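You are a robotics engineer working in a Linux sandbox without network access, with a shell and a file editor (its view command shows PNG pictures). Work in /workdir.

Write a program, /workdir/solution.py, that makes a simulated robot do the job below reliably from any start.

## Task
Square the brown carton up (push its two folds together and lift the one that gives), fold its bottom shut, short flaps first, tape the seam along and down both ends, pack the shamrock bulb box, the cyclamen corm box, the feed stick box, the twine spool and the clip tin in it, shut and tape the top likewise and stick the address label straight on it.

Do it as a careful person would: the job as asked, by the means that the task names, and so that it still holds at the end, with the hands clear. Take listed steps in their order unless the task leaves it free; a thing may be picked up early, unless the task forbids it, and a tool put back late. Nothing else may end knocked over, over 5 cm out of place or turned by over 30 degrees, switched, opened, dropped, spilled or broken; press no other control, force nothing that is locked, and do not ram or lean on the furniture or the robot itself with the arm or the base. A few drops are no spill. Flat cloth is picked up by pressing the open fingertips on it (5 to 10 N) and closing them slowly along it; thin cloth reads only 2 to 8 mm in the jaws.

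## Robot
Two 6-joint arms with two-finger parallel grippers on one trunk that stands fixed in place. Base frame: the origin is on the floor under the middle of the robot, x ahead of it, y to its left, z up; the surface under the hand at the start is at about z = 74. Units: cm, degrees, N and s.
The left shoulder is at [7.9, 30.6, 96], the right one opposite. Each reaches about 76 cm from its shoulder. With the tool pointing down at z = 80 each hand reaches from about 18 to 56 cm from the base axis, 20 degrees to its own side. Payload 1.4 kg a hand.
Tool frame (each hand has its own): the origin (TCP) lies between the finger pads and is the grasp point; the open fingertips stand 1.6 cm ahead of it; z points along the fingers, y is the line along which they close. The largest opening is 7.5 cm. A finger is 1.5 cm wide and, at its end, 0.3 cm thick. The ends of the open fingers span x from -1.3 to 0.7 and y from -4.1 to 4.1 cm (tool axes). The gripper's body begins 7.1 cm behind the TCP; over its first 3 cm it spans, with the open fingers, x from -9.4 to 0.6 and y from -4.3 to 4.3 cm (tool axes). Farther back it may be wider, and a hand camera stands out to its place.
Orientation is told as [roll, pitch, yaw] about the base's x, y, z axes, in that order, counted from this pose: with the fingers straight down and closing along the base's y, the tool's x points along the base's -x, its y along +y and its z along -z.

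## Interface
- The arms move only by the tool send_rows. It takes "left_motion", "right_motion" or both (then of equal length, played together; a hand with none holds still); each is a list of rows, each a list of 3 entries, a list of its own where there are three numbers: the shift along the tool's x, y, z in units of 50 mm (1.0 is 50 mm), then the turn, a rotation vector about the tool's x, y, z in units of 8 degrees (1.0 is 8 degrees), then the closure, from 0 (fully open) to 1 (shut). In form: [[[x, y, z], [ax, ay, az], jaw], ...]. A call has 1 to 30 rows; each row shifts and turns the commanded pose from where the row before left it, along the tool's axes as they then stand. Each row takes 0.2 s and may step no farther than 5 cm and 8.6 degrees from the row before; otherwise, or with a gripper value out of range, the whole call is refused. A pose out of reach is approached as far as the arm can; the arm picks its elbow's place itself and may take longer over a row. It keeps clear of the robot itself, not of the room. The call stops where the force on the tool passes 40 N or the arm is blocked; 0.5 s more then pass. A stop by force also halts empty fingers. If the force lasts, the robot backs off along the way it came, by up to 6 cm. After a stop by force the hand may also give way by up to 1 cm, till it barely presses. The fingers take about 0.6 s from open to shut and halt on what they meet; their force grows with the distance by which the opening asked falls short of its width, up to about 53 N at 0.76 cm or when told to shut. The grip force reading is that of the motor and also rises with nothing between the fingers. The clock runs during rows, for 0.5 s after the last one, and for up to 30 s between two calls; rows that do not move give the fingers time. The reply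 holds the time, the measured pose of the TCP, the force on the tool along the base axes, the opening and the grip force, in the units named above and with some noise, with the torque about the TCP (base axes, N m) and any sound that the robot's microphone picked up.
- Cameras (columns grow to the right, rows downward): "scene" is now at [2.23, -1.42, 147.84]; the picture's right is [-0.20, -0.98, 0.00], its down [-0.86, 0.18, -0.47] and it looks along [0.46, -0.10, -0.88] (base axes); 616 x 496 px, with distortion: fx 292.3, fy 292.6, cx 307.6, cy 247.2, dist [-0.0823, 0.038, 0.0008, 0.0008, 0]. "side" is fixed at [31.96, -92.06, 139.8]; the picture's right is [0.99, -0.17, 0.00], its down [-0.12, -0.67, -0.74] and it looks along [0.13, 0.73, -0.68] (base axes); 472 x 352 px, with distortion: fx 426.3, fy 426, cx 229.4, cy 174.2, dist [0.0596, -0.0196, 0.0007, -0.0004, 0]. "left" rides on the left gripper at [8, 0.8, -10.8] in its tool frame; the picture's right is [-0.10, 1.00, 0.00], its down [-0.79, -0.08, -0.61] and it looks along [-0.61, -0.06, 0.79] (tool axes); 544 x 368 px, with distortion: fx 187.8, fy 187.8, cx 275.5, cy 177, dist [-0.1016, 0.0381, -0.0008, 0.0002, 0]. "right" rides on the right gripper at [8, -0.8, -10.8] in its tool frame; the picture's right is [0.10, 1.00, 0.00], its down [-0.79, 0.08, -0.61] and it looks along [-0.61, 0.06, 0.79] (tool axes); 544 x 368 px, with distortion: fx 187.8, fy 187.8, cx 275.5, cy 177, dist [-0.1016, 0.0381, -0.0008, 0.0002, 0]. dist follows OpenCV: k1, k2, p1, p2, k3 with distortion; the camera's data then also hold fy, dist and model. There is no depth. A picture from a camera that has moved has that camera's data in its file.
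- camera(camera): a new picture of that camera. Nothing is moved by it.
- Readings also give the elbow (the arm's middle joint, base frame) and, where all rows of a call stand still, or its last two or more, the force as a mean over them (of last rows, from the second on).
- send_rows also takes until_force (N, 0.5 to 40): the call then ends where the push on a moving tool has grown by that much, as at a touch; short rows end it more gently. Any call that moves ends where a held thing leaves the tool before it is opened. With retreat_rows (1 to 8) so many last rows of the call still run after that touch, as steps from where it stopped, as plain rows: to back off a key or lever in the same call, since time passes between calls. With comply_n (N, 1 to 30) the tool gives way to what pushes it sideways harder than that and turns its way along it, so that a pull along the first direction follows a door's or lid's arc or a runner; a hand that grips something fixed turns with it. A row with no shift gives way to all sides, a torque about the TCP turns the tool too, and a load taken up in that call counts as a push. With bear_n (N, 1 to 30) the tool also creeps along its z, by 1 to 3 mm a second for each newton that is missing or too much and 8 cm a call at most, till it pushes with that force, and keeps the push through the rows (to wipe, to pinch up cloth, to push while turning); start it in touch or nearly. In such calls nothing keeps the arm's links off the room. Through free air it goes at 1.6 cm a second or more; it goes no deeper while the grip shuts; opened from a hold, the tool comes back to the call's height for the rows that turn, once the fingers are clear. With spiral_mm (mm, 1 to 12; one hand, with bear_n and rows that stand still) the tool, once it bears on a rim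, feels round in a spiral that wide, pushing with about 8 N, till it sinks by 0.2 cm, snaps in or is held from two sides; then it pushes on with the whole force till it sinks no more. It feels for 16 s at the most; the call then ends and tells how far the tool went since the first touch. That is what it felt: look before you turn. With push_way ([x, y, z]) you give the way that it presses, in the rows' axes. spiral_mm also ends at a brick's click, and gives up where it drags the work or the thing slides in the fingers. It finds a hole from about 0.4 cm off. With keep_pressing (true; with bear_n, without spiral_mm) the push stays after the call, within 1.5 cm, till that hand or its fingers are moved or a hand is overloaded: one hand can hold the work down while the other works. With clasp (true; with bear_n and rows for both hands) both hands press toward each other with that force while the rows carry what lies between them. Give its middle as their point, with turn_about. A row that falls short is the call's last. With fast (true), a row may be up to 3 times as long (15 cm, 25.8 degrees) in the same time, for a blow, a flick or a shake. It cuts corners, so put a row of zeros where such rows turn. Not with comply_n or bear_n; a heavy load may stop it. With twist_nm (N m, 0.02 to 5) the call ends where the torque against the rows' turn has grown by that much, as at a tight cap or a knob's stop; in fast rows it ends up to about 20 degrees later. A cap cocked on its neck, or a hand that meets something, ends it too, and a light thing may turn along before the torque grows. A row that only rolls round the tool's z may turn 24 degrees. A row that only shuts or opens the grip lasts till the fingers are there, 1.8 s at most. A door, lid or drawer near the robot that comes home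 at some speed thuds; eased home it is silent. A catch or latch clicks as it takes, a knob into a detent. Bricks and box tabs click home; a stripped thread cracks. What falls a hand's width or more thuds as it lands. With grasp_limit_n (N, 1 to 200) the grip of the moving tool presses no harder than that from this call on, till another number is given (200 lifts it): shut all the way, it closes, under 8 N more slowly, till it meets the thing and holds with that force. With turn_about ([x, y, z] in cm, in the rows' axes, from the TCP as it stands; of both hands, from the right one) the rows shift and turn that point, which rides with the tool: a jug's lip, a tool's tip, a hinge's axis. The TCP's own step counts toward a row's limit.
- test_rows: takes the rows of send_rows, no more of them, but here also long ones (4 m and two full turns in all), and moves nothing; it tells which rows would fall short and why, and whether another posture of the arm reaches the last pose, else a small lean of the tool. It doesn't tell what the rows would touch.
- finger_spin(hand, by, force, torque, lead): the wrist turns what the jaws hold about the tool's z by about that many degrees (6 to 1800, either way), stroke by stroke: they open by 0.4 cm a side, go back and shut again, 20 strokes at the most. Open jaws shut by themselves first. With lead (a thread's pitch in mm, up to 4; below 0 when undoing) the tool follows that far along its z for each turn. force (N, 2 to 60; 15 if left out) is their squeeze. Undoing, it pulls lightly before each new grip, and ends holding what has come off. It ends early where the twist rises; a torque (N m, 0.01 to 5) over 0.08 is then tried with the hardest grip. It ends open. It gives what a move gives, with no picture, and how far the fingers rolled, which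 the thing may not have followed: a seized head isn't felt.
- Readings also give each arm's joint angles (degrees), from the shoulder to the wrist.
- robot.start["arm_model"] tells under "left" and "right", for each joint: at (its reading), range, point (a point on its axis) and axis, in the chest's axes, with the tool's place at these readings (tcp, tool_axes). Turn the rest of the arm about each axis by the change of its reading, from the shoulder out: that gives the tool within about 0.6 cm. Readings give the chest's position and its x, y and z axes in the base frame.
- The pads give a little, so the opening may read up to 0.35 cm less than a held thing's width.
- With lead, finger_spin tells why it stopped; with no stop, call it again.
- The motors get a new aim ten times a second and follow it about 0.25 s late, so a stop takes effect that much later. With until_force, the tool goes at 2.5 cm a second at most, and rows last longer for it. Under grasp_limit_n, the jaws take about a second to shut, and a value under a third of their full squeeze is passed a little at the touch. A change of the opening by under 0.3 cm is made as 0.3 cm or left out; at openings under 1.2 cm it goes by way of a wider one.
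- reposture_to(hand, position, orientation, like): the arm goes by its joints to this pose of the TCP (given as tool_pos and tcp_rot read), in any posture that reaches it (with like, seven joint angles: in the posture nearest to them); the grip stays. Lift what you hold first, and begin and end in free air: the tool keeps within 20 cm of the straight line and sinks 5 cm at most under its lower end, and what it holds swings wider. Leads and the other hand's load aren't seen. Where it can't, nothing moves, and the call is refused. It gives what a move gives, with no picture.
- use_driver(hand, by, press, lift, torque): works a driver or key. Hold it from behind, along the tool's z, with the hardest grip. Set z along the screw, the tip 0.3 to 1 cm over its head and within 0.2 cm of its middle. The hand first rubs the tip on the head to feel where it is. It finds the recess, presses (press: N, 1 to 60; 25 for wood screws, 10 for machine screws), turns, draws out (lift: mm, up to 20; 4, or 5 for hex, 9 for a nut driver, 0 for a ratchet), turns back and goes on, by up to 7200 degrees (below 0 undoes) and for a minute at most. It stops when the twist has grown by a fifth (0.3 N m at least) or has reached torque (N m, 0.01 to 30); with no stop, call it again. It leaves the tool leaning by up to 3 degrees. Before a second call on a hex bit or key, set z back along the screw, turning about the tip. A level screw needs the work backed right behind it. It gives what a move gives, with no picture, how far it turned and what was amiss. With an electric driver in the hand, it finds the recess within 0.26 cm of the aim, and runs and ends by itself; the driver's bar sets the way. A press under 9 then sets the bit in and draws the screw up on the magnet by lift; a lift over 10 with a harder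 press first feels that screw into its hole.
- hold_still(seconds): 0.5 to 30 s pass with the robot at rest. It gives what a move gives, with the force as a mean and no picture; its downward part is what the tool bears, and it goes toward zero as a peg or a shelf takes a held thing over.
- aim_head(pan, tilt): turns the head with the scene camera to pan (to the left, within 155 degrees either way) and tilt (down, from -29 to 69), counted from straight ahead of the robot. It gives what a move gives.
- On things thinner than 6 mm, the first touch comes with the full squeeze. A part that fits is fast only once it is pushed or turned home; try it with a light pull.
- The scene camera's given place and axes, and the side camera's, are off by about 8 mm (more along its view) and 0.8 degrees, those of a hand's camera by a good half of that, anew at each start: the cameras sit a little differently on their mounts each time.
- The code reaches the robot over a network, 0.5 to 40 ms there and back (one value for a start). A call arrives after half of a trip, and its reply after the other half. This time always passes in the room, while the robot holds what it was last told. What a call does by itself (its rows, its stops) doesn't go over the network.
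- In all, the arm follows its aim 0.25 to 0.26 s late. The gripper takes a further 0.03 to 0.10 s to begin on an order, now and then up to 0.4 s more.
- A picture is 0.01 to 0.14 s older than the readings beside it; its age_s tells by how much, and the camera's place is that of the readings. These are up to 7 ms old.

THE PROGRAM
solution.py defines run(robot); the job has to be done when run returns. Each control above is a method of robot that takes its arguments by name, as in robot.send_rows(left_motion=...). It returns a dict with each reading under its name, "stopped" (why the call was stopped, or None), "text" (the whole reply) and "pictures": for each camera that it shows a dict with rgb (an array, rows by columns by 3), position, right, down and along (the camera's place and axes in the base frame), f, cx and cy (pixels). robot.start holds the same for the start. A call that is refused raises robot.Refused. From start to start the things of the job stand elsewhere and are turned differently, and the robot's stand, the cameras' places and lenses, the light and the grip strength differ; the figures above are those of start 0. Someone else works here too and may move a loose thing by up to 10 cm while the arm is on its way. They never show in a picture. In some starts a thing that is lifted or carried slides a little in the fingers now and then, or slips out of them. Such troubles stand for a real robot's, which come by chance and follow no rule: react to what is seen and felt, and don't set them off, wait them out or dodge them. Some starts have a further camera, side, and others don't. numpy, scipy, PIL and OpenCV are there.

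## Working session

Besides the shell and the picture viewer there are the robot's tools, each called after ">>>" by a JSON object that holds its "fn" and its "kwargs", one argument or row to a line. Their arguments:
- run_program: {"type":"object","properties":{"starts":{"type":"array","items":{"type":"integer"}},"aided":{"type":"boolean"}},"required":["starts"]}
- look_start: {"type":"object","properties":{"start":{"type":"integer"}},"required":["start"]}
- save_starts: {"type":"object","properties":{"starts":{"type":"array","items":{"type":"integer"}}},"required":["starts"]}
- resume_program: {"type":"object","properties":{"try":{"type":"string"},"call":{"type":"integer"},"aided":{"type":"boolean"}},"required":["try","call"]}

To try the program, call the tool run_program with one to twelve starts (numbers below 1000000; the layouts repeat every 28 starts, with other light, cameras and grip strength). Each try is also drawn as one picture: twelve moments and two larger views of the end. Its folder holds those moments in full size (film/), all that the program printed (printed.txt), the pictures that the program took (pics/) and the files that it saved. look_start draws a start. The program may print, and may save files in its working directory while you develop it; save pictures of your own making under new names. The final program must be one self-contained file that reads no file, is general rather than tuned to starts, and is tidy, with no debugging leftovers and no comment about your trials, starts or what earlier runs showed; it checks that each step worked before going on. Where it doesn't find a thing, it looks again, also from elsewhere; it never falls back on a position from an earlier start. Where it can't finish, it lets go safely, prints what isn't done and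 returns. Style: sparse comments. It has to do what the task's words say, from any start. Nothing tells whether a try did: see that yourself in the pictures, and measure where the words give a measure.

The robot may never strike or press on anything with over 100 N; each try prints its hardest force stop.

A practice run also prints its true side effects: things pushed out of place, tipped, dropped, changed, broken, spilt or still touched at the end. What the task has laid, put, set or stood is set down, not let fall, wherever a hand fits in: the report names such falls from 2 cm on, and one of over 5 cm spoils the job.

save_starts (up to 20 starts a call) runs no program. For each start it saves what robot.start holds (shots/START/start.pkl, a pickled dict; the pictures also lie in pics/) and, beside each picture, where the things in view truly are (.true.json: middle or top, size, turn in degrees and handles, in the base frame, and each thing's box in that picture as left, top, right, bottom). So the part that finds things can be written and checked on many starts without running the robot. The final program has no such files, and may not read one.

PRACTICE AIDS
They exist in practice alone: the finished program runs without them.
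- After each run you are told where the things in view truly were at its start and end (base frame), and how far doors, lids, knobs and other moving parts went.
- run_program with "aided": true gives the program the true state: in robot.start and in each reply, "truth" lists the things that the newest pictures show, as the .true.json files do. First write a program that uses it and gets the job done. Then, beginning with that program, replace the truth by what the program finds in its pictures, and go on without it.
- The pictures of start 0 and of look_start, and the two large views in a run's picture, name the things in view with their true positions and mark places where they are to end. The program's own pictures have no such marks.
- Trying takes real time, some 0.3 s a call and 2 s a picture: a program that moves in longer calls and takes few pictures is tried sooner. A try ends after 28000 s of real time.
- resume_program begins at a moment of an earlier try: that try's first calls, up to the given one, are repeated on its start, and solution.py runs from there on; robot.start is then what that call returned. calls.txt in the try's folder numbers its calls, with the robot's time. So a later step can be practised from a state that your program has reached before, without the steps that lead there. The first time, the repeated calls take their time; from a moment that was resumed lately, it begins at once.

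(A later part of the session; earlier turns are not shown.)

```bash
cd /workdir && cat src/i_fold.py src/j_tape.py src/l_label.py
```

```text
HEEL = vec(-5, 0, -1.85)
SOFT_GRIP, FULL_GRIP = 12, 200


class Folder(Squarer):
    def flap_stroke(self, hand, i, angles, choices, offset=0.0, radius=6.7, **more):
        carton = self.carton
        flaps = [carton.flap(carton.upper, i, a) for a in angles]
        tips = [hinge + way * r + out * 0.4 + offset for (hinge, _, way, out), r in zip(flaps, np.broadcast_to(radius, len(flaps)))]
        poses = self.room.stroke(hand, tips, choices, [carton.folded({i: a}).panels() for a in angles], **more)
        return pressed(poses, 1, [-3 * flap[3] for flap in flaps])

    def approach(self, hand, pose, offset, wanted=2.5):
        self.go(hand, pose[0] + offset, pose[1], pose[2], wanted)

    def fold_short(self, peak):
        carton, angles = self.carton, np.linspace(0, peak, 10)
        paths = {}
        for hand, i in zip(HANDS, (3, 1)):
            out = carton.wall(i)[2]
            ways = [out * cos(a) - carton.frame()[1] * sin(a) for a in (0, 25, 45)]
            choices = [[aim(-way * sin(lean) - Z * cos(lean), way) for lean in np.interp(angles, (0, 135), (55, 12))] for way in ways]
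            paths[hand] = self.flap_stroke(hand, i, angles, choices, other=())
            self.approach(hand, paths[hand][0], out * 3)
        self.must(paths, step=0.8)
        self.must({h: [p[:3] + (NO_PUSH,) for p in path[:1:-1]] for h, path in paths.items()}, step=1.2)
        self.see_carton(carton.folded({1: peak * 0.55, 3: peak * 0.55}), free=HANDS)

    def pinch_poses(self, carton, i, angles, **more):
        """The left hand on the left edge of a long flap, rolling with it."""
        ex = carton.frame()[0]
        flaps = [carton.flap(carton.upper, i, a) for a in angles]
        tips = [hinge + way * 7 - ex * 10.8 for hinge, _, way, _ in flaps]
        choices = [[aim(ex * cos(dip) - way * sin(dip), -way) for _, _, way, _ in flaps] for dip in (10, 25, 0)]
        scenes = [carton.panels(without=[(carton.upper, i)])] * len(angles)
        poses = self.room.stroke("left", tips, choices, scenes, point=np.zeros(3), opening=0.4, stiff=(40, 4, 40), **more)
        return pressed(poses, 1, -Z * 2)

    def take_flap(self, pose):
        p, R = pose[:2]
        self.approach("left", (p, R, 0.3), -R[:, 2] * 6, 2)
        if moved(self.carton, self.see_carton()) > 1:
            raise Failed("the carton has moved")
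        self.must({"left": [(p,)]}, step=1)
        self.must({"left": [(p, R, 1)]}, grasp_limit_n=FULL_GRIP)
        if not 0.12 < self.rig.opening("left") < 0.6:
            raise Failed("the long flap was not gripped")

    def leave_flap(self, pose, jaw):
        p, R = pose[:2]
        self.must({"left": [(p, R, jaw, NO_PUSH)]})
        self.must({"left": [(p - R[:, 2] * 6,)]}, step=1)

    def fold_near(self):
        """The right hand's fingers bar the short flaps until the near long one lies over them."""
        carton = self.carton
        ex, ey, top = carton.frame()
        near = carton.sides()[0]
        flat = carton.folded({1: 90, 3: 90})
        R = aim(-ex * sin(37) - Z * cos(37), Z)
        bar = (top + ey * 2.2 - Z * 0.8 - R @ HEEL, R, 1, (-Z * 4, HEEL))
        above = self.room.ease("right", top + ey * 2.5 + Z * 10 + ex * 4, R, HEEL, other=(), extra=flat.panels())[:2] + (1, NO_PUSH)
        path = self.pinch_poses(flat, near, (0, 14, 28, 42, 55, 66, 76), other=())
        self.take_flap(path[0])
        self.approach("right", above, 0, 2)
        self.must({"right": [(bar[0] + Z * 4, R), bar]}, step=0.8)
        self.must({"left": path[:4]}, step=0.7, spin=4)
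        self.must({"right": [(bar[0] + Z, R, 1, NO_PUSH), (bar[0] + Z * 4,), above, (above[0] + ex * 8 - ey * 4,)]}, step=1.2)
        self.must({"left": path[4:] + [pose[:3] + (NO_PUSH,) for pose in path[:2:-1]]}, step=0.8, spin=4)
        self.leave_flap(path[3], 0.6)
        self.see_carton(flat.folded({near: 33}), free=HANDS)

    def hold_shut(self):
        """The left hand bends the far flap down and the right one pins it; then the open left hand takes the near one along and holds both."""
        rig, carton = self.rig, self.carton
        ex = carton.frame()[0]
        near, far = carton.sides()
        path = self.pinch_poses(carton, far, np.linspace(carton.flaps[carton.upper, far], 77, 6), other=())
        right = self.flap_stroke("right", far, (77, 92), spun(-ex * 0.7 - Z, -cross(Z, ex)), ex * 2, 6.2, stiff=(0.6, 0.6, 0.4), other=())
        self.take_flap(path[0])
        self.must({"left": path}, step=0.7, spin=4)
        self.carton = carton.folded({far: 77})
        self.approach("right", right[0], Z * 4, 2)
        self.must({"right": [right[0][:3], (None, None, 1, (-Z * 5, TIP))]}, step=0.6)
        self.leave_flap(path[-1], 0.83)
        self.must({"right": [right[1][:3], (None, None, 1, (-Z * 16, TIP))]}, step=0.6)
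        if moved(carton, self.see_carton(carton.folded({far: 90}))) > 3:
            raise Failed("the carton slid away under the far flap")
        carton = self.carton
        ex, ey, _ = carton.frame()
        choices = [aim(ex * sin(a) - Z * cos(a), -Z) for a in (40, 25)] + [aim(ex * sin(45) - Z * cos(45), Z)]
        left = self.flap_stroke("left", near, (10, 30, 50, 65, 80, 92), choices, ey * 4.1 - ex * 8, np.linspace(6.8, 4.8, 6), opening=7.5, stiff=(20, 0.5, 20))
        left = [(p, R, 0, push) for p, R, _, push in left]
        self.approach("left", left[0], Z * 3.5, 1.5)
        self.must({"left": [left[0][:3]] + left[1:] + [(None, None, 0, (-Z * 12, TIP)), ()]}, step=0.6)
        p = right[-1][0]
        self.must({"right": [(p, None, 1, NO_PUSH), (p + Z * 7 + ex * 4,)]}, step=1.2)
        self.see_carton(carton.folded({0: 90, 1: 90, 2: 90, 3: 90}), free=("right",))
        rig.look("right")
        if moved(carton, self.carton) > 2 or abs(rig.pose("left")[0][2] - left[-1][0][2]) > 1.2:
            raise Failed("the flaps are not held shut")


ROLLER, ROLLER_RADIUS, GUN_WEIGHT = vec(14.15, -5.05, 0), 1.2, 4.2
GUN_POINTS = np.array([(3.9 + 5.25 * cos(a), 1 + 5.25 * sin(a), z) for z in (-2.9, 2.9) for a in range(0, 360, 30)]
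                      + [p for z in (-2.9, 2.9) for p in ((15.3, -5, z), (14.15, -6.2, z), (13.2, -2.4, z), (-15.3, -1.65, z / 2))])
CARRY_GRIP = (vec(-6.4, -1.65, 0.1), rpy(0, -45, 0))
WORK_GRIP = (vec(-6.4, -1.65, -0.3), turn(Y, -15) @ rpy(0, 0, 180))


def gripping(gun, grip):
    return gun[0] + gun[1] @ grip[0], gun[1] @ grip[1]


def gun_at(roller, way, tilt):
    """The gun upright on its roller, rolling along a level way; a negative tilt leans the handle ahead."""
    axes = aim(cross(Z, way), way * sin(tilt) - Z * cos(tilt))
    return roller - axes @ ROLLER, axes


class Taper(Folder):
    def take_gun(self, grip):
        rig, room = self.rig, self.room
        for _ in range(4):
            before = self.gun
            p, R = gripping(lying_gun(before), grip)
            self.go("right", p + Z * 8 - R[:, 2] * 2, R, 0.25)
            self.look_again("right", "tape gun", self.see_gun, before)
            p, R = gripping(lying_gun(self.gun), grip)
            if np.linalg.norm(rig.goal["right"][0] - p - Z * 8 + R[:, 2] * 2) > 2.5:
                continue
            self.must({"right": [(p + Z * 5 - R[:, 2], R), (p,)]}, step=1.5)
            self.must({"right": [(p, R, 1)]}, grasp_limit_n=FULL_GRIP)
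            if 1.6 < rig.opening("right") < 3:
                break
            self.must({"right": [(p, R, 0.25), (p + Z * 8,)]}, step=2)
        else:
            raise Failed("the tape gun was not gripped")
        room.forget("gun")
        room.held["right"] = (GUN_POINTS - grip[0]) @ grip[1]
        rig.arms["right"].loads["gun"] = (-Z * GUN_WEIGHT, (vec(1, -0.5, 0) - grip[0]) @ grip[1])
        self.grip = grip
        self.must({"right": [(p + Z * 5,)]}, step=1)

    def lay_gun(self, place):
        rig, room = self.rig, self.room
        p, R = gripping(lying_gun(place), self.grip)
        self.go("right", p + Z * 4, R)
        self.must({"right": [(p,)]}, step=1)
        del rig.arms["right"].loads["gun"]
        self.must({"right": [(p,), ()]})
        self.must({"right": [(p, R, 0.25)]})
        self.grip, self.gun, room.held["right"] = None, place, np.zeros((0, 3))
        room.boxes.update(gun_boxes(place))
        self.must({"right": [(p + Z * 8 - R[:, 2] * 2,)]}, step=2)
        self.see_gun(rig.look("right"), place, 4)

    def parking_place(self, zones):
        """A place beside the work where the right hand can take the gun both ways."""
        arm, table, options = self.rig.arms["right"], self.room.boxes["table"], []
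        for x, y, yaw in product(range(39, 52, 2), range(-68, -40, 2), range(-130, -99, 6)):
            place = vec(*(vec(x, y, 0) - turn(Z, yaw) @ WORK_GRIP[0])[:2], yaw)
            middle, axes = gun = lying_gun(place)
            points = GUN_POINTS @ axes.T + middle
            clear = min(zone.distance(points).min() for zone in zones)
            inside = -max(table.distance(vec(*(middle + axes @ vec(*foot, 0))[:2], TABLE - 4)) for foot in ((3.9, 4), (3.9, -2), (8, 0)))
            if clear > 4 and inside > 1:
                poses = [gripping(gun, grip) for grip in (CARRY_GRIP, WORK_GRIP)]
                spare = min(arm.reach(p + Z * up, R) for p, R in poses for up in (0, 7))
                options.append((min(spare, 16) + min(clear, 14) + 2 * min(inside, 3), *place))
        if not options:
            raise Failed("no place was found to lay the tape gun")
        return np.array(max(options)[1:])

    def gun_path(self, steps):
        """steps: the roller's place along the seam and above it, the gun's tilt, and the push along the seam and up."""
        ex, _, top = self.carton.frame()
        point = (ROLLER - self.grip[0]) @ self.grip[1]
        return [(*gripping(gun_at(top + ex * s + Z * z, -ex, tilt), self.grip), 1, (ex * along + Z * up, point)) for s, z, tilt, along, up in steps]

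    def hold_aside(self, gun_path):
        """Pins the carton by its far flap, clear of the gun's way."""
        ex, ey, top = self.carton.frame()
        tip = top - ex * 8.5 + ey * 6.5
        choices = [R for a in (-30, -50) for R in spun(turn(Z, a) @ ex * sin(52) - Z * cos(52), -Z, (-55, 0, 55))]
        p, R = self.room.stroke("left", [tip], choices, [self.carton.panels()], stiff=(0.6, 0.6, 0.3), wanted=3, other=gun_path)[0]
        self.approach("left", (p, R, 1), Z * 4, 2)
        self.must({"left": [(p,), (p, R, 1, (-Z * 6, TIP)), (p, R, 1, (-Z * 13, TIP))]}, step=0.8)

    def tape(self):
        """Rolls the gun up the right wall, along the seam and down the left wall, where it cuts."""
        rig = self.rig
        ex = self.carton.frame()[0]

        def roll(steps, brace=None):
            paths = {"right": self.gun_path(steps)}
            if brace is not None:
                paths["left"] = [(None, None, None, (ex * brace - Z * 13, TIP))]
            self.must(paths, step=0.6, spin=3)

        def let_go():
            self.must({"left": [(None, None, None, NO_PUSH), (rig.goal["left"][0] + Z * 4 - ex * 1.5,)]}, step=1)

        self.go("right", *self.gun_path([(17, -5, 12, 0, 0)])[0][:2], wanted=2)
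        roll([(13.6, -5, 12, 0, 0)], 0)
        roll([(13.5, -5, 12, -6, 0), (13.5, -1.5, 12, -6, 2)], 5)
        roll([(13.5, 0, 12, -3, 2), (13.4, 2.5, 10, 0, 1), (10, 2.5, 6, 0, 0), (10, 1.3, 6, 0, 0)], 1)
        roll([(10, 1.3, 6, 0, -6), (1, 1.3, 0, -1, -6)], 1)
        let_go()
        over = [(-6, 1.3, -15, 0, -6), (-10.5, 1.3, -35, 0, -6), (-12.2, 1.3, -45, 0, -4), (-13.5, 1.6, -50, 0, 0),
                (-14.8, 0.5, -54, 0, 0), (-14.8, -1.8, -55, 0, 0), (-13.5, -1.8, -55, 0, 0)]
        down = [(-13.5, -1.8, -55, 6, 0), (-13.5, -6.2, -55, 6, -1)]
        self.hold_aside(self.gun_path(over[:2] + over[4:5] + down[1:]))
        roll(over)
        roll(down, -4)
        roll([(-13.5, -6.2, -42, 5, 0), (-14, -6.2, -28, 4, 0)], -3)
        roll([(-14.2, -6.2, -28, 0, 0), (-18, -5, -28, 0, 0), (-19, 4, -28, 0, 0)], 0)
        let_go()


class Labeller(Packer):
    def take_label(self):
        """Pinches the label's free end and draws it off the feeder."""
        way = heading(self.feeder[2])
        tip = vec(*self.feeder[:2], TABLE + 7.5) - way * (LABEL[0] / 2 - 1.8)
        choices = [aim(way * cos(13) - Z * sin(13), cross(Z, way))]
        tips = [tip - way * 5, tip, tip - way * 10 + Z * 1.5]
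        poses = self.room.stroke("left", tips, choices, [self.carton.panels()] * 3, opening=3.4, stiff=(1.5, 1.5, 20), skip=("feeder",), other=())
        self.go("left", *poses[0], 0.55, 2)
        self.must({"left": [poses[1], ()]}, step=1)
        self.must({"left": [(None, None, 1)]}, grasp_limit_n=FULL_GRIP)
        self.must({"left": [poses[2]]}, step=0.6)
        self.must({"left": [(poses[2][0] + Z * 13,)]}, step=1)
        self.room.held["left"] = np.array([(x, y, z) for x in (-3.8, 3.8) for z in (2, 7, 11) for y in (-z / 3, z / 3)])
        del self.room.boxes["feeder label"]

    def stick_label(self):
        """Sets the label's far end on the near flap, rolls it down and wipes it."""
        room = self.room
        ex, ey, top = self.carton.frame()
        line = top - ey * 4.2
        R = aim(ex * cos(25) - Z * sin(25), ey)
        arc = [(-2, 9), (-2, 5.6)] + [(5.7 - 9.5 * cos(a), 9.5 * sin(a) + 0.2) for a in (28, 20, 12, 6, 2)]
        path = [(line + ex * s + Z * z - R @ TIP, R) for s, z in arc]
        self.go("left", *path[0])
        self.must({"left": path[1:]}, step=0.5)
        room.held["left"] = np.zeros((0, 3))
        choices = [aim(-ex * sin(a) - Z * cos(a), Z * side) for a in (35, 20) for side in (1, -1)]
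        poses = room.stroke("right", [line + ex * s for s in (3, 5.3, 0, -5.3)], choices, [self.carton.panels()] * 4, opening=3.5, stiff=(20, 0.5, 20), other=())
        right = pressed(poses, jaw_for(3.5), -Z * 7)
        self.approach("right", right[0], Z * 4 + ex * 2, 1.5)
        self.must({"right": [right[0][:3], right[0], ()]}, step=0.8)
        p = path[-1][0]
        self.must({"left": [(p, R, 0.9)]})
        self.must({"left": [(p - ex * 4,), (p - ex * 7 + Z * 3,)]}, step=0.5)
        R = aim(ex * cos(40) - Z * sin(40), ey)
        p = top - ex * 10 + ey * 4.5 - R @ TIP
        self.must({"left": [(p + Z * 3, R, 1), (p,), (p, R, 1, (-Z * 12, TIP))]}, step=1)
        self.must({"right": right[1:]}, step=0.4)
        self.must({"right": [right[-1][:3] + (NO_PUSH,), (right[-1][0] + Z * 5 + ex * 5,)], "left": [(p, R, 1, NO_PUSH), (p + Z * 4 - ex * 3,)]}, step=1)
```

```bash
cd /workdir && cat src/e_things.py src/h_square.py
```

```text
TABLE = 74.0
LONG, WIDE, CARD, FLAP = 24.35, 17.35, 0.35, 8.6
RIM = (5.1, 4.7)


class Carton:
    """Axes: along the seam, across it, and from bottom to top. Walls 0 and 2 are the long ones; end 0 is the bottom."""

    def __init__(self, middle, axes, shear=90.0, flaps=None):
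        self.middle, self.axes, self.shear = np.array(middle, float), axes, shear
        self.flaps = np.zeros((2, 4)) if flaps is None else np.array(flaps, float)

    def but(self, **changes):
        return Carton(**dict(vars(self), **changes))

    def wall(self, i):
        """Middle, direction, outward normal and length."""
        a, b, h = self.axes.T
        side, sign = a * cos(self.shear) - b * sin(self.shear), 1 if i < 2 else -1
        if i % 2:
            return self.middle + sign * a * LONG / 2, side, sign * cross(h, side), WIDE
        return self.middle - sign * side * WIDE / 2, a, sign * b, LONG

    def flap(self, end, i, angle=None):
        """Hinge middle, hinge direction, direction toward the free edge and outward normal."""
        middle, along, out, _ = self.wall(i)
        up, angle = self.axes[:, 2] * (2 * end - 1), self.flaps[end, i] if angle is None else angle
        return middle + up * RIM[i % 2], along, up * cos(angle) - out * sin(angle), out * cos(angle) + up * sin(angle)

    def panels(self, without=()):
        boxes = []
        for i in range(4):
            middle, along, out, length = self.wall(i)
            boxes.append(Box(middle, np.column_stack([along, self.axes[:, 2], out]), (length + CARD, 2 * RIM[i % 2], CARD)))
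            for end in (0, 1):
                if (end, i) not in without:
                    hinge, along, way, out = self.flap(end, i)
                    boxes.append(Box(hinge + way * FLAP / 2, np.column_stack([along, way, out]), (length - CARD, FLAP, CARD)))
        return boxes

    def corners(self):
        return np.vstack([b.corners() for b in self.panels()])

    def on_table(self, lift=0.0):
        return self.but(middle=self.middle + Z * (TABLE + lift - self.corners()[:, 2].min()))

    def folded(self, angles):
        flaps = self.flaps.copy()
        flaps[self.upper, list(angles)] = list(angles.values())
        return self.but(flaps=flaps)

    def frame(self):
        """Level directions to the right along the seam and away from the robot, and the middle of the shut upper face."""
        ex = unit(self.axes[:, 0] * vec(1, 1, 0))
        return ex, cross(Z, ex), self.middle + Z * (RIM[0] + CARD / 2)

    def sides(self):
        """The near and the far long wall."""
        return (0, 2) if self.axes[:, 1] @ self.frame()[1] < 0 else (2, 0)

    @property
    def upper(self):
        return int(self.axes[2, 2] > 0)


def lying_carton(foot, ex, shear):
    """foot: the middle of the wall that lies on the table."""
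    middle = vec(*foot[:2], TABLE + CARD / 2) + (ex * cos(shear) + Z * sin(shear)) * WIDE / 2
    return Carton(middle, np.column_stack([ex, -Z, cross(Z, ex)]), shear)


class Item:
    def __init__(self, name, middle, yaw, size):
        self.name, self.middle, self.yaw, self.size = name, np.array(middle, float), yaw, np.array(size, float)
        self.round = size[0] == size[1]

    def at(self, place, yaw, floor=TABLE):
        return Item(self.name, vec(*place[:2], floor + self.size[2] / 2), yaw, self.size)

    def box(self):
        return Box(self.middle, turn(Z, self.yaw), self.size)

    def rim(self):
        if self.round:
            return self.middle + np.array([heading(a) for a in range(0, 360, 30)]) * self.size[0] / 2
        return edge_points(self.box().corners()[[0, 2, 6, 4]] + Z * self.size[2] / 2, True, 1.5)

    def yaws(self):
        return self.yaw + np.arange(0, 360, 20 if self.round else 180)

    def grip(self, yaw, lean, bank=0.0):
        """The fingers lean toward the yaw, and bank sideways."""
        way = heading(yaw)
        R = turn(way, bank) @ aim(way * sin(lean) - Z * cos(lean), -way)
        height = max(self.size[2] / 2 - 0.9, 2.1 - self.size[2] / 2)
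        return self.middle + Z * height - way * (0.4 if self.round else 1.1) * sin(lean) / sin(33), R


def pressed(poses, jaw, forces, point=TIP):
    forces = np.broadcast_to(forces, (len(poses), 3))
    return [(p, R, jaw, (force, point)) for (p, R), force in zip(poses, forces)]


def spun(z, x, angles=(0, -50, 50, -100, 100)):
    return [aim(z, turn(z, a) @ x) for a in angles]


def moved(a, b):
    return np.linalg.norm(a.middle - b.middle) + 0.2 * np.linalg.norm(rotvec(a.axes.T @ b.axes))


# The tube's angle, its shift to the right, the push along the right wall and across it, and the right hand's lean.
CRACKING = [(2, 0, 21, 0), (9, 0, 21, 2), (15, 0, 17, 3.5), (26, 0, 12, 3.5), (36, 0, 10, 3), (47, 0, 9, 3), (58, 0, 8, 3), (69, 0, 7, 3)]
RAISING = [(0, 0, 7, 2, 10), (26, 0, 10, 3.5, 10), (36, 0, 9, 3, 10), (47, 0, 8, 3, 7), (60, 0, 7, 3, 0), (75, 0, 8, 3, -10), (90, 0, 8, 3, -23),
           (90, 0.2, 7, 3, -23), (90, 9, 7, 3, -23), (105, 9, 10, 2.5, -35), (120, 9, 7, 2.5, -42), (138, 9, 4, 2.5, -46)]
SQUARE, AJAR = 8, 7


class Tube:
    """The carton's states on the way through some steps, a centimetre left of where it lies."""

    def __init__(self, flat, steps):
        self.ex, self.ey = ex, ey = flat.axes[:, 0], flat.axes[:, 2]
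        angles = [max(step[0], flat.shear) for step in steps]
        feet = [vec(*flat.wall(0)[0][:2], TABLE) + ex * (step[1] * (flat.shear < 50) - 1) for step in steps]
        self.states = [lying_carton(foot, ex, angle) for foot, angle in zip(feet, angles)]
        self.scenes = [state.panels() for state in self.states]
        self.left = [foot - ey * 3 - ex * 12.6 + Z * (2.5 if step[1] else 0.1) for foot, step in zip(feet, steps)]
        self.right = [foot - ey * 3 + ex * 12 + self.way(angle) * 17 + Z * CARD for foot, angle in zip(feet, angles)]
        self.pushes = [self.way(angle + 90) * step[3] - self.way(angle) * step[2] for angle, step in zip(angles, steps)]
        self.braces = [ex * (3 + step[1] / 3) if step[1] else ex * (-push @ ex - 1) - Z * 4 for push, step in zip(self.pushes, steps)]

    def way(self, angle):
        return self.ex * cos(angle) + Z * sin(angle)

    def leaning(self, side, swing, lean, flip=1):
        d = turn(Z, side * swing) @ self.ex * side
        return aim(d * sin(lean) - Z * cos(lean), -cross(Z, d) * side * flip)


class Squarer(Eyes):
    def must(self, paths, **options):
        if not self.rig.follow(paths, **options):
            raise Failed(f"a move was cut short: {self.rig.last['stopped'] or 'out of reach'}")

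    def bracing(self, flat, **more):
        """The left fingertip's path at the left fold, and how hard the hand is put to it."""
        room, tube = self.room, Tube(flat, RAISING[:SQUARE + 1])
        choices = [tube.leaning(1, 0, 35, -1)] + [tube.leaning(1, swing, 35 + swing / 8) for swing in (0, 25, 50, 65)]
        poses = room.stroke("left", tube.left[:2], choices, tube.scenes, stiff=(20, 20, 20), wanted=1.5, other=(), **more)
        cost = room.cost
        poses += room.stroke("left", tube.left[2:], [poses[-1][1]], tube.scenes[2:], after=poses[-1][1], other=(), **more)
        return pressed(poses, 1, tube.braces), max(cost, room.cost / 1.5)

    def cracking(self, flat, **more):
        """The right fingertip's corner in the right fold."""
        tube, corner = Tube(flat, CRACKING), vec(0.7, 0.3, 1.6)
        choices = [tube.leaning(-1, *pair) for pair in ((60, 47), (40, 44), (20, 42))]
        tips, scenes = [tube.right[0] + tube.ex * 3] + tube.right, tube.scenes[:1] + tube.scenes
        poses = self.room.stroke("right", tips, choices, scenes, point=corner, stiff=(10, 10, 10), wanted=1.5, other=(), **more)
        return pressed(poses[1:], 1, tube.pushes, corner), self.room.cost

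    def raising(self, flat, **more):
        """The right fingers' flank on the right fold, leaning over it more and more."""
        tube = Tube(flat, RAISING)
        axes = [aim(-tube.way(90 - step[4]) + tube.ey * 0.15, -tube.ey) for step in RAISING]
        flank = vec(0, -0.8 * np.sign(axes[0][:, 1] @ tube.ex), 0.4)
        tips = [tip + Z * 0.3 for tip in tube.right]
        poses = self.room.stroke("right", tips, [axes], tube.scenes, point=flank, stiff=(6, 0.7, 6), other=(), **more)
        return pressed(poses, 1, tube.pushes, flank), 5 * self.room.cost

    def squaring_cost(self, flat, bound=np.inf):
        cost = 0
        for plan in (self.bracing, self.cracking, self.raising):
            if cost < bound:
                cost = max(cost, plan(flat, skip=("item",))[1])
        return cost

    def opening_place(self):
        """The flat carton as it lies or, if the hands lack room there, slid to the nearest place where they have it."""
        flat = self.carton
        best = (0 if flat.shear > AJAR else self.squaring_cost(flat), flat)
        if best[0] < 4:
            return flat
        foot, way = flat.wall(0)[0], bearing(flat.axes[:, 0])
        fixed = [box for key, box in self.room.boxes.items() if not key.startswith(("table", "item"))]
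        shifts = product((0, -4, -8, -12), (0, -4, 4), (0, -90 - way, -80 - way))
        for dx, dy, yaw in sorted(shifts, key=lambda d: np.hypot(*d[:2]) + 0.3 * abs(d[2]))[1:]:
            half, there = (lying_carton(foot + vec(dx, dy, 0) * s, heading(way + yaw * s), 2) for s in (0.5, 1))
            points = np.vstack([edge_points(box.corners()[[0, 2, 6, 4]], True, 2) for box in half.panels() + there.panels()])
            if foot[0] + dx > self.table[0] + 7 and points[:, 0].min() > 19 and min(box.distance(points).min() for box in fixed) > 1.2:
                best = min(best, (self.squaring_cost(there, best[0]), there), key=lambda option: option[0])
                if best[0] < 2:
                    break
        return best[1]

    def slide(self, there):
        """Drags the flat carton under the right hand's open fingertips."""
        flat = self.carton
        tips = [c.wall(0)[0] + c.axes[:, 0] * 10.5 + Z * 1.1 for c in (flat, there)]
        choices = [[aim(c.axes[:, 2] * sin(lean) - Z * cos(lean), -c.axes[:, 2]) for c in (flat, there)] for lean in (15, 30)]
        start, end = self.room.stroke("right", tips, choices, opening=7.5, stiff=(20, 0.5, 20), skip=("table",), other=())
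        self.rest("left")
        self.go("right", start[0] + Z * 5, start[1], 0)
        if moved(flat, self.see_carton(free=HANDS)) < 2:
            pull = -Z * 11 + unit(end[0] - start[0]) * 4
            self.must({"right": [start, (*start, 0, (-Z * 11, TIP)), (*start, 0, (pull, TIP)), end, (), (*end, 0, NO_PUSH)]}, step=0.8, spin=2.5)
            self.must({"right": [(end[0] + Z * 6,)]})
            self.see_carton(there, reach=8, free=HANDS)

    def square(self, hover):
        """Pushes the folds together and lifts the right one, then folds the tube well past square, so that it stays open."""
        flat = self.carton
        ex, ajar = flat.axes[:, 0], flat.shear > AJAR
        left, right = self.bracing(flat)[0], (self.raising if ajar else self.cracking)(flat)[0]
        self.go("left", left[0][0] + Z * 6, left[0][1], 1)
        self.go("right", right[0][0] + ex * 3 + Z * 6, right[0][1], 1)
        if moved(flat, self.see_carton(free=HANDS)) > 0.8:
            return False
        self.must({"left": [(left[0][0] + Z,)]}, step=1.5)
        self.must({"left": [(*left[0][:3], (-Z * 3, TIP))]}, step=0.3)
        if not ajar:
            self.crack(flat, left[0], right, hover)
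            there = Tube(flat, CRACKING).states[2]
            seen = self.see_tube(there, (18, 2))
            if seen.shear <= AJAR or np.linalg.norm((seen.wall(0)[0] - there.wall(0)[0]) @ there.axes * (1, 1, 0.5)) > 1.8:
                self.must({"left": [(None, None, 1, NO_PUSH), (left[0][0] + Z * 6,)]}, step=0.8)
                return False
            flat = lying_carton(flat.wall(0)[0], ex, seen.shear)
            right = self.raising(flat)[0]
            self.go("right", right[0][0] + ex * 3 + Z * 3, right[0][1], 1, 1.5)
        self.raise_tube(flat, left, right)
        return self.see_tube(self.carton, (88, 58, 28), HANDS).shear > 72

    def crack(self, flat, left, right, hover):
        """A flat tube opens only if the right fingertip meets its fold between the two layers, so that height is felt from the table."""
        rig, tube = self.rig, Tube(flat, CRACKING)
        p, R, _, (_, corner) = right[0]
        ex = tube.ex
        left = pressed([left[:2]] * len(right), 1, tube.braces)
        self.must({"right": [(p + ex * 3 + Z * 0.5,)]}, step=1.5)
        self.must({"right": [(p + ex * 3 - Z * 0.5, R, 1, (-Z * 3, corner))]}, step=0.3)
        level = rig.pose("right")[0][2] + hover
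        p = vec(*p[:2], level)
        for gap in (3, 2.6, 2.2, 1.8):
            self.must({"right": [(p + ex * gap, R, 1, NO_PUSH)]}, step=0.3)
            p[2] += 0.7 * (level - rig.pose("right")[0][2])
        self.must({"right": [(p, R, 1, (-ex * 4, corner))]}, step=0.3)
        light = (None, None, None, (ex * 3 - Z * 4, TIP))
        if (p - rig.pose("right")[0]) @ ex < 1.3:
            self.must({"left": [light, left[0]], "right": [(p, R, 1, (-ex * 7, corner)), (p, R, 1, right[0][3])]}, step=0.6)
            self.must({"left": left[1:], "right": right[1:]}, step=0.6)
            self.must({"left": [light], "right": [pose[:3] + (NO_PUSH,) for pose in right[:2:-1]]}, step=1)
            p, R = right[3][:2]
        self.must({"right": [(p + ex * 4, R, 1, NO_PUSH)]}, step=0.8)

    def raise_tube(self, flat, left, right):
        tube = Tube(flat, RAISING)
        p, R, _, (_, flank) = right[0]
        ex = tube.ex
        self.must({"right": [(p + ex * 2.5, R)]}, step=1.2)
        self.must({"right": [(p, R, 1, (-ex * 3, flank))]}, step=0.4)
        self.must({"left": left, "right": right[:len(left)]}, step=0.6)
        p, R = left[-1][:2]
        self.must({"left": [(p - ex * 2 + Z, R, 1, NO_PUSH), (p - ex * 3 + Z * 4,)]})
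        self.carton = tube.states[SQUARE]
        self.rest("left")
        self.must({"right": right[SQUARE + 1:]}, step=0.6)
        self.rig.wait(2)
        p, R = right[SQUARE][:2]
        self.must({"right": right[-2:SQUARE - 1:-1] + [(p, R, 1, NO_PUSH)]}, step=0.8)
        self.must({"right": [(p + tube.way(30) * 5,), (p + tube.way(30) * 9 + Z * 3,)]}, step=0.6)

    def clasp_plan(self, carton, place, way, roll, spot, lift=2.0):
        """Two left fingertips and the shut right ones on the end walls, at the same spot of each; first and last, short of them."""
        room, carton = self.room, carton.but(shear=90.0).on_table()
        yaw = wrap(way - bearing(carton.axes[:, 0]))
        states = [carton] * 2
        for s in np.linspace(0, 1, 7):
            axes = turn(Z, yaw * s) @ carton.axes @ turn(X, roll * s)
            states.append(carton.but(middle=carton.middle + (vec(*place, 0) - carton.middle) * s, axes=axes).on_table(lift))
        states += [states[-1].on_table(-0.2), states[-1].on_table()]
        scenes = [c.panels() for c in states]
        outs = np.r_[3.5, np.zeros(len(states) - 2), 3.5] + (LONG + CARD) / 2
        tips = {h: [c.middle + c.axes @ vec(side * out, *spot) for c, out in zip(states, outs)] for h, side in zip(HANDS, (-1, 1))}
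        sides = [(k, sign) for k in (2, 1) for sign in (1, -1) if max(sign * c.axes[2, k] for c in states) < 0.3 and (k == 2 or abs(spot[1]) < 1.6)]
        choices = [[aim(c.axes[:, 0], c.axes[:, k] * sign) @ turn(Y, 20) for c in states] for k, sign in sides]
        left = room.stroke("left", tips["left"], choices, scenes, opening=5.6, stiff=(30, 0.4, 30), play=30, other=())
        cost, ex = room.cost, carton.axes[:, 0]
        right = room.stroke("right", tips["right"], spun(cross(Z, ex) * 0.7 - ex - Z * 0.5, -Z), scenes, stiff=(0.6, 0.6, 0.3), other=())
        return states, {"left": left, "right": right}, cost + room.cost

    def carry(self, *plan):
        """Takes the carton between both hands, rolls it about its seam and sets it down at a place, with the seam a given way."""
        for _ in range(3):
            states, poses, _ = self.clasp_plan(self.carton, *plan)
            squeeze = np.array([c.axes[:, 0] for c in states[1:-1]]) * 8
            paths = {"left": pressed(poses["left"][1:-1], 0.25, squeeze), "right": pressed(poses["right"][1:-1], 1, -squeeze)}
            for h in HANDS:
                self.go(h, *poses[h][0], paths[h][0][2])
            if moved(self.carton, self.see_carton(free=HANDS)) < 1:
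                break
        self.must({h: [paths[h][0][:3]] for h in HANDS}, step=0.7)
        self.must({h: [(None, None, None, (paths[h][0][3][0] * k / 5, TIP)) for k in range(1, 6)] for h in HANDS})
        self.must({h: paths[h][1:-1] for h in HANDS}, step=1.0, spin=4)
        self.must({h: paths[h][-1:] for h in HANDS}, step=0.5)
        self.must({h: [(None, None, None, (paths[h][-1][3][0] * k / 4, TIP)) for k in (3, 2, 1, 0)] for h in HANDS})
        self.must({h: poses[h][-1:] for h in HANDS}, step=0.8)
        self.see_carton(states[-1], free=HANDS)
```

```bash
cd /workdir && cat src/k_pack.py; cat tools/dbg.py | head -120; cat tools/at.py tools/zoom.py | head -70; ls runs/076_start4 runs/076_start4/film | head -50
```

```text
# Along the seam, across it, the end toward which the fingers lean, and their leans: three for boxes, two for round things.
SLOTS = [(6.5, -3.3, 1, (31, 35, 27)), (6.4, 2.3, 1, (31, 35, 27)), (-6.4, 2.3, -1, (31, 35, 27)), (-6.4, -3.4, -1, (34, 37)), (-0.7, -3.4, -1, (0, 5))]


def jaw_for(opening):
    return float(np.clip(1 - opening / 7.5, 0, 1))


def slots_for(item, free):
    return [slot for slot in (SLOTS[3:] if item.round else SLOTS[:3]) if slot in free]


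class Packer(Taper):
    def fit(self, hand, item):
        """A function that tells how well the hand fits at the item: positive where it reaches and is clear."""
        arm = self.rig.arms[hand]
        gaps = self.room.checker(hand, min(7.5, item.size[1] + 2.2), ("table", "item " + item.name), self.carton.panels(), ())
        overhead = self.room.boxes["feeder label"].distance(item.rim()).min()

        def merit(yaw, lean, bank=0.0):
            p, R = item.grip(yaw, lean, bank)
            spare = min(arm.reach(p + Z * up, R) for up in (0, 5)) - 8
            return spare if spare < 0 else min(spare / 5, 2.5, gaps(arm.joints(p, R))[1].min() - 0.4, 3 * overhead - 1)
        return merit

    def pick(self, hand, item, yaw, lean, bank=0.0):
        """Gives False where the item has gone elsewhere or stays behind."""
        rig, room, name = self.rig, self.room, item.name
        p, R = item.grip(yaw, lean, bank)
        skew = 0 if item.round else abs(wrap(yaw - item.yaw, 180))
        jaw = jaw_for(item.size[1] + 2.2 + skew / 10)
        self.go(hand, p + Z * 7, R, jaw, 2)
        self.look_again(hand, name, partial(self.see_item, name), item.middle)
        seen = self.items[name]
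        turned = 0 if item.round else wrap(seen.yaw - item.yaw, 180)
        p, R = seen.grip(yaw + turned, lean, bank)
        if np.linalg.norm(rig.goal[hand][0] - p - Z * 7) > 2 or abs(turned) > 12:
            return False
        self.must({hand: [(p + Z * 4.5, R), (p,)]}, step=1.2)
        self.must({hand: [(p, R, 1)]}, grasp_limit_n=SOFT_GRIP)
        if not -0.8 < rig.opening(hand) - item.size[1] < 0.6 + skew / 12 + abs(bank) / 15:
            self.must({hand: [(p, R, jaw), (p + Z * 7,)]}, step=2)
            return False
        room.forget("item " + name)
        room.held[hand] = (seen.box().corners() - p) @ R
        self.must({hand: [(p + Z * 5,)]}, step=1.5)
        return True

    def release(self, hand, item):
        self.must({hand: [(None, None, jaw_for(self.rig.opening(hand) + 1.2))]})
        self.room.held[hand] = np.zeros((0, 3))
        self.note(item)

    def best_packing(self, item, slots):
        """Merit, slot, and the right hand's yaw and lean at the item."""
        merit = self.fit("right", item)
        options = [(merit(yaw, lean) - 0.3 * rank, slot, yaw, lean) for slot in slots for rank, lean in enumerate(slot[3]) for yaw in item.yaws()]
        return max(options, key=lambda option: option[0])

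    def stow(self, item, slot, lean):
        """Lowers the held item along the carton's middle, then shifts it to its place."""
        carton = self.carton
        ex, ey, _ = carton.frame()
        placed = item.at(carton.middle + ex * slot[0] + ey * slot[1], bearing(ex * slot[2]), TABLE + 2 * CARD)
        p, R = placed.grip(placed.yaw, lean)
        foot = R.T @ (placed.middle - p - Z * placed.size[2] / 2)
        p, R, _ = self.room.ease("right", p + R @ foot, R, foot, item.size[1] + 1, (2, 4, 6), wanted=1.0, skip=("table", "item"), extra=carton.panels(), other=())
        middle = p - ey * ((p - carton.middle) @ ey) * 0.8
        middle += ex * (np.clip((p - carton.middle) @ ex, -5, 5) - (p - carton.middle) @ ex)
        tips = [middle + Z * up for up in (21.5, 17, 12, 7)]
        poses = self.room.stroke("right", tips, [R], [carton.panels()] * 4, point=np.zeros(3), opening=item.size[1], wanted=1.5, other=())
        self.go("right", *poses[0], wanted=2)
        self.must({"right": poses[1:] + [(p + Z * 4.5, R)]}, step=1.5)
        self.must({"right": [(p - Z * 0.3,), ()]}, step=0.7)
        self.release("right", placed)
        self.must({"right": [(p + Z * 4.5,)] + poses[::-1]}, step=2)

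    def best_take(self, item):
        """Merit, hand, yaw, lean and bank."""
        best = (-np.inf,)
        twists = [(0, 0)] if item.round else list(product((0, 10, -10, 20, -20), (0, 12, -12)))
        for hand in HANDS:
            merit = self.fit(hand, item)
            for lean, (skew, bank), yaw in product((0, 15, 30, 40, 50), twists, item.yaws()):
                loss = abs(skew) / 16 + abs(bank) / 12 + lean / 100 + 0.3 * (hand == "right")
                if 2.5 - loss > best[0]:
                    best = max(best, (merit(yaw + skew, lean, bank) - loss, hand, yaw + skew, lean, bank))
        return best

    def neighbours(self, item):
        return [box for key, box in self.room.boxes.items() if key not in ("table", "item " + item.name)] + self.carton.panels()

    def relay(self, item, zones, slots):
        """Sets the item outside the zones and, if it can be, where the right hand packs it from."""
        _, hand, yaw, lean, bank = self.best_take(item)
        others = self.neighbours(item)
        spots = [vec(x, y, TABLE + 2) for x in np.arange(self.table[0] + 4, 66, 2.5) for y in np.arange(self.table[1] - 4, -18, -2.5)]
        spots = [s for s in spots if min(box.distance(s) for box in others + zones) > 4.2]
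        best = (-np.inf,)
        for rank, spot in enumerate(sorted(spots, key=lambda s: np.linalg.norm(s - shoulder("right")))):
            for to in range(-180, 180, 20):
                there = item.at(spot, to)
                rim = there.rim()
                gap = min(box.distance(rim).min() for box in others + zones)
                if gap < 2.1 or self.room.boxes["table"].distance(rim * (1, 1, 0) + Z * (TABLE - 4)).max() > -0.5:
                    continue
                merit = min(self.fit(hand, there)(to, lean, bank), 1.5, gap / 2.5) - rank / 60
                if merit + 1 > best[0] and merit > -1:
                    merit += np.clip(self.best_packing(there, slots[:1])[0], 0, 1)
                    best = max(best, (merit, there), key=lambda option: option[0])
            if best[0] > 2.4 - rank / 60:
                break
        if len(best) < 2:
            raise Failed(f"no place was found to set the {item.name}")
        self.rest(HANDS[hand == "left"])
        if self.pick(hand, item, yaw, lean, bank):
            p, R = best[1].grip(best[1].yaw, lean, bank)
            self.go(hand, p + Z * 5, R, wanted=2)
            self.must({hand: [(p - Z * 0.3,), ()]}, step=0.8)
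            self.release(hand, best[1])
            self.must({hand: [(p + Z * 7,)]}, step=2)
        self.rest("right")

    def drag(self, item):
        """Draws an item that cannot be gripped to a better place, under a fingertip. Gives False if there is no way."""
        others = self.neighbours(item)
        now = np.array([box.distance(item.rim()).min() for box in others])
        for far, way in product((5, 8, 12, 16), sorted(range(-180, 180, 20), key=lambda a: -abs(a))):
            there = item.at(item.middle + heading(way) * far, item.yaw)
            swept = np.vstack([item.rim() + heading(way) * s for s in np.arange(1, far + 0.5)])
            if self.room.boxes["table"].distance(swept * (1, 1, 0) + Z * (TABLE - 4)).max() > -1.5:
                continue
            if any(box.distance(swept).min() < min(gap, 1.5) for box, gap in zip(others, now)) or self.best_take(there)[0] < 1:
                continue
            for hand in HANDS:
                tips = [at.middle + Z * item.size[2] / 2 - heading(way) * 0.5 for at in (item, there)]
                out = heading(bearing(item.middle - shoulder(hand)))
                choices = [R for lean in (35, 55) for R in spun(out * sin(lean) - Z * cos(lean), -Z, (0, 90, -90))]
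                start, end = self.room.stroke(hand, tips, choices, [self.carton.panels()] * 2, stiff=(0.6, 0.6, 0.3), wanted=1.5, skip=("item " + item.name,), other=())
                if self.room.cost < 3:
                    self.rest(HANDS[hand == "left"])
                    self.go(hand, start[0] + Z * 4, start[1], 1, 1.5)
                    push = (heading(way) * 2 - Z * 5, TIP)
                    self.must({hand: [start, (*start, 1, (-Z * 5, TIP)), (*start, 1, push), end, (*end, 1, NO_PUSH), (end[0] + Z * 4,)]}, step=0.7)
                    self.note(there)
                    self.rest(hand)
                    self.seek(item.name, partial(self.see_item, item.name), there.middle, far + 3)
                    return True
        return False

    def shift_one(self, names, zones, free):
        """Moves the easiest of these items; where none can be had, one that lies next to them."""
        takes = sorted(((min(self.best_take(self.items[name])[0], 1) - self.items[name].middle[0] / 500, name) for name in names), reverse=True)
        merit, name = takes[0]
        if merit < 0.2:
            if any(self.drag(self.items[name]) for _, name in takes):
                return
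            beside = [i for i in self.items.values() if i.name not in self.packed and np.linalg.norm(i.middle - self.items[name].middle) < 16]
            zones = zones + [Box(self.items[name].middle, np.eye(3), (16, 16, 16))]
            name = max(beside, key=lambda i: self.best_take(i)[0]).name
        item = self.items[name]
        self.relay(item, zones, slots_for(item, free))

    def clear(self, zones):
        for _ in range(12):
            blocking = [name for name, item in self.items.items() if min(zone.distance(item.rim()).min() for zone in zones) < 1.7]
            if not blocking:
                return
            self.shift_one(blocking, zones, SLOTS)
        raise Failed("the work place could not be cleared")

    def pack(self):
        for _ in range(24):
            free = [slot for slot in SLOTS if slot not in self.packed.values()]
            waiting = [name for name in ITEMS if name not in self.packed]
            if not waiting:
                self.room.forget("item")
                return
            options = [(self.best_packing(item, slots_for(item, free)), item) for item in map(self.items.get, waiting)]
            (merit, slot, yaw, lean), item = max(options, key=lambda option: option[0][0])
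            if merit < 0.3:
                self.shift_one(waiting, [], free)
                continue
            self.rest("left")
            if self.pick("right", item, yaw, lean):
                self.stow(item, slot, lean)
                self.packed[item.name] = slot
                self.see_carton(free=HANDS)
        raise Failed("not packed: " + ", ".join(waiting))

# ---- debugging helpers (development only)
import time as _time
np.set_printoptions(precision=2, suppress=True, linewidth=200)
_SKIP = ("_tool_pos","_tcp_rot","_ft_force","_torque","_opening","_gripper_force","_joint angles","_elbow","chest ","head pan","clock","joints allow","mean force","stops so far")
def extra(r):
    return " | ".join(l for l in r["text"].split("\n") if not any(s in l for s in _SKIP))
def show(rig, tag, hands=HANDS):
    r = rig.last
    for h in hands:
        p, R = rig.pose(h)
        print(f"#{Proxy.me.n} {tag} {h[0]} p{p.round(1)} e{(p-rig.goal[h][0]).round(1)} rpy{to_rpy(R).round(0)} er{rotvec(R@rig.goal[h][1].T).round(1)} F{rig.force(h).round(1)} m{margin(h,*rig.reading(h)):.0f} o{rig.opening(h)}")
    e = extra(r)
    if e or r["stopped"]: print("     >>", r["stopped"], e[:400])
def truth(rig, key="carton", full=False):
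    out=[]
    for t in Proxy.me.newest.get("truth", []):
        if key in t["name"]:
            n=t["name"].replace("brown carton","C")
            if full: print("   ", t)
            elif "now" in t: out.append(f"{n.replace(' bottom flap','-B').replace(' top flap','-T')}={t['now']:.0f}")
            else: out.append(f"{n}@{t.get('centre',t.get('top'))} y{t.get('yaw')} t{t.get('tilt')}")
    if out: print("     T:", "; ".join(out))
import builtins as _b
_log = open("log.txt", "w")
def print(*a, **k):
    _b.print(*a, **k, file=_log); _log.flush()
import pickle as _pk, traceback as _tb
class Proxy:
    """Records replies; on a resume, hands the recorded ones back first."""
    def __init__(self, robot, source=None, upto=0):
        self.robot, self.n, self.old, self.upto = robot, 0, [], upto
        self.out = open("rec.pkl", "wb"); self.source=source
        if source:
            with open(source + "/rec.pkl", "rb") as f:
                for _ in range(upto + 1): self.old.append(_pk.load(f))
            self.Refused = robot.Refused if robot else Exception
            self.start = self.unpack(self.old[0][2]); _pk.dump(self.old[0], self.out)
        else:
            self.Refused = robot.Refused
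            self.start = robot.start; _pk.dump(("start", {}, self.pack(robot.start)), self.out)
        Proxy.me = self; self.newest = self.start
    def pack(self, r):
        r = dict(r); r["pictures"] = {k: dict(v, rgb=cv2.imencode(".png", np.ascontiguousarray(v["rgb"]))[1]) for k, v in r.get("pictures", {}).items()}
        return r
    def unpack(self, r):
        r = dict(r); r["pictures"] = {k: dict(v, rgb=cv2.imdecode(v["rgb"], 1)) for k, v in r["pictures"].items()}
        return r
    def __getattr__(self, name):
        def call(**k):
            if self.n < self.upto:
                self.n += 1
                rec = self.old[self.n]
                if rec[0] != name: raise RuntimeError(f"replay differs at {self.n}: {rec[0]} vs {name}")
                for key in k:
                    if key.endswith("motion"):
                        a, b = ([r[0] + r[1] + [r[2]] for r in d.get(key, [])] for d in (k, rec[1]))
                        if np.shape(a) != np.shape(b) or np.abs(np.sum(a, 0) - np.sum(b, 0)).max() > 0.03: print("!! replay rows differ at", self.n)
                _pk.dump(rec, self.out)
                if self.n == self.upto: print("======== live from", self.n)
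                self.newest = self.unpack(rec[2]); return self.newest
            if self.robot is None: raise SystemExit("end of record")
            r = getattr(self.robot, name)(**k)
            self.n += 1
            _pk.dump((name, k, self.pack(r)), self.out); self.out.flush()
            self.newest = r
            return r
        return call

def devcal(rig,start):
    for h in HANDS: rig.arms[h].errors=np.array(DEVCAL[f"{start}{h}"]); rig.sync(h)
def T(name):
    for t in Proxy.me.newest.get("truth", []):
        if t["name"]==name: return t

CAM_AT=vec(8,0,-10.8); CAM_WAY=unit(vec(-.2,0,.98))
def observe(room,hand,eye,target):
    best=None
    for a in range(0,360,10):
        d=unit(target-eye); C=aim(d,turn(d,a)@np.cross(d,Z+vec(.01,0,0))); R=C@aim(CAM_WAY,X).T; p=eye-R@CAM_AT
        m=min(room.rig.arms[hand].reach(p,R),25,room.gap(hand,p,R)*4)
        if best is None or m>best[0]: best=(m,p,R)
    print('observe',best[0]); room.travel(hand,*best[1:])
def room4(rig):
    room=Room(rig)
    room.boxes['table']=Box((65,-15,70),np.eye(3),(70,120,8))
    room.boxes['feeder']=Box((61,14,77.8),np.eye(3),(15,12,7.6))
    room.boxes['poster']=Box((80,-20,90),np.eye(3),(16,50,34))
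    room.boxes['items']=Box((53,27,76),np.eye(3),(38,32,4))
    return room
def report(room,hand,poses,tag=''):
    print(tag,hand,f'cost {room.cost:.1f} margins',[round(room.rig.arms[hand].reach(p,R)) for p,R in poses],'z',poses[0][1][:,2],poses[-1][1][:,2],'x',poses[0][1][:,0],poses[-1][1][:,0])
def poses_of(poses,jaw=None,pushes=None,point=vec(0,0,1.6)):
    return [(p,R,jaw,None if pushes is None else (pushes[i],point)) for i,(p,R) in enumerate(poses)]
def true_carton(guess):
    obs=[];a=guess.shear;fl=guess.flaps.copy();W=('front','right','back','left')
    for t in Proxy.me.newest.get("truth", []):
        w=t['name'].split()
        if t['name']=='brown carton': obs.append((None,0,t['centre']))
        elif 'carton' in w and w[-1]=='wall':
            obs.append((None,W.index(w[2]),t['centre'])); a=180-t['now'] if w[2]=='back' else t['now']
        elif 'carton' in w and w[-1]=='flap':
            e=int(w[3]=='top'); fl[e,W.index(w[2])]=t['now']; obs.append((e,W.index(w[2]),t['pivot']))
    def make(x): return Carton(guess.middle+x[:3],from_rotvec(x[3:6])@guess.axes,a,fl)
    def f(x):
        c=make(x); return np.r_[np.concatenate([(c.wall(i)[0] if e is None else c.flap(e,i)[0])-p for e,i,p in obs]),x*.002]
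    r=least_squares(f,np.zeros(6)); c=make(r.x)
    print(f"     carton {c.middle.round(1)} moved{r.x[:3].round(1)} turned{r.x[3:].round(0)} shear {a:.0f} flaps {fl.round().astype(int).tolist()} ({len(obs)} parts, res {np.abs(r.fun).max():.1f})")
    return c

TABLES={0:(30,-95),4:(30,-75),12:(35,-90)}
def room_true(rig,start):
    room=Room(rig); x,y=TABLES[start]; tr={t['name']:t for t in rig.robot.start['truth']}
    room.boxes['table']=Box((x+35,y+60,70),np.eye(3),(70,120,8))
    room.boxes['poster']=Box((x+50,y+55,90),np.eye(3),(16,60,34))
    for k,t in tr.items():
        if k.endswith(('box','spool','tin')): room.boxes['item '+k]=Box(t['centre'],turn(Z,t['yaw']),t['size'])
    t=tr['address label']; A=turn(Z,t['yaw']); room.boxes['feeder']=Box(vec(*t['centre'][:2],77.8)+A[:,1]*2,A,(12,15,7.6))
    return room

# usage: from at import at ; G,job=at('069',140)  -> replays offline up to that call, gives globals and the job (job.cam = last camera)
import os,sys,subprocess,glob,warnings; warnings.simplefilter('ignore')
def at(run,call):
    os.makedirs('/tmp/o',exist_ok=True)
    src=''.join(open(f).read() for f in sorted(glob.glob('/workdir/src/*.py'))+['/workdir/tools/devcal.py','/workdir/tools/dbg.py','/workdir/exp/job.py'])
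    cwd=os.getcwd(); os.chdir('/tmp/o'); G={'__name__':'sol'}; exec(compile(src,'sol','exec'),G)
    keep={}; J=G['Job']; init=J.__init__
    def _i(s,r): keep['job']=s; init(s,r)
    J.__init__=_i
    look=G['Rig'].look
    def _l(s,n):
        c=look(s,n); keep['job'].__dict__['cam']=c
        if G['Proxy'].me.n>=call: raise SystemExit
        return c
    G['Rig'].look=_l; G['save_job']=lambda *a:None
    try: G['run'](G['Proxy'](None,glob.glob(f'/workdir/runs/{run}*')[0],call))
    except SystemExit: pass
    os.chdir(cwd); return G,keep['job']
"""zoom.py cam x,y,z half_cm lastN cols px [run]: upright views of a 3D spot -> v/a.png"""
import sys,glob,json,numpy as np,cv2
cam,pt,half,n,cols,px=sys.argv[1],np.array(eval(sys.argv[2]),float),float(sys.argv[3]),int(sys.argv[4]),int(sys.argv[5]),int(sys.argv[6])
run=sorted(glob.glob('/workdir/runs/'+(sys.argv[7] if len(sys.argv)>7 else '')+'*'))[-1]
tiles=[]
for f in sorted(glob.glob(f'{run}/pics/*_{cam}.png'))[-n:]:
    j=json.load(open(f[:-4]+'.json')); j=j.get('camera',j) if not 'position' in j else j
    pos=np.array(j['position']); R=np.column_stack([j['right'],j['down'],j['along']])
    d=pt-pos; d/=np.linalg.norm(d); r=np.cross(d,[0,0,1.]); r/=np.linalg.norm(r); dn=np.cross(d,r)
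    u=np.linspace(-half,half,px); P=pt+u[None,:,None]*r+u[:,None,None]*dn
    K=np.array([[j['f'],0,j['cx']],[0,j.get('fy',j['f']),j['cy']],[0,0,1]])
    uv=cv2.projectPoints(((P-pos)@R).reshape(-1,3),np.zeros(3),np.zeros(3),K,np.array(j.get('dist',[0]*5),float))[0].reshape(px,px,2).astype('f4')
    t=cv2.remap(cv2.imread(f),uv,None,cv2.INTER_CUBIC); cv2.putText(t,f.split('/')[-1][:3],(2,12),0,.4,(0,255,255)); tiles.append(t)
tiles+=[0*tiles[0]]*(-len(tiles)%cols)
cv2.imwrite('/workdir/v/a.png',np.vstack([np.hstack(tiles[i:i+cols]) for i in range(0,len(tiles),cols)]))
runs/076_start4:
calls.txt
film
film.png
log.txt
pics
printed.txt
rec.pkl
solution.py
state0.pkl
state100.pkl
state118.pkl
state141.pkl
state192.pkl
state47.pkl

runs/076_start4/film:
00_255s.png
01_289s.png
02_306s.png
03_341s.png
04_362s.png
05_384s.png
06_405s.png
07_428s.png
08_482s.png
09_491s.png
10_506s.png
11_522s.png
```

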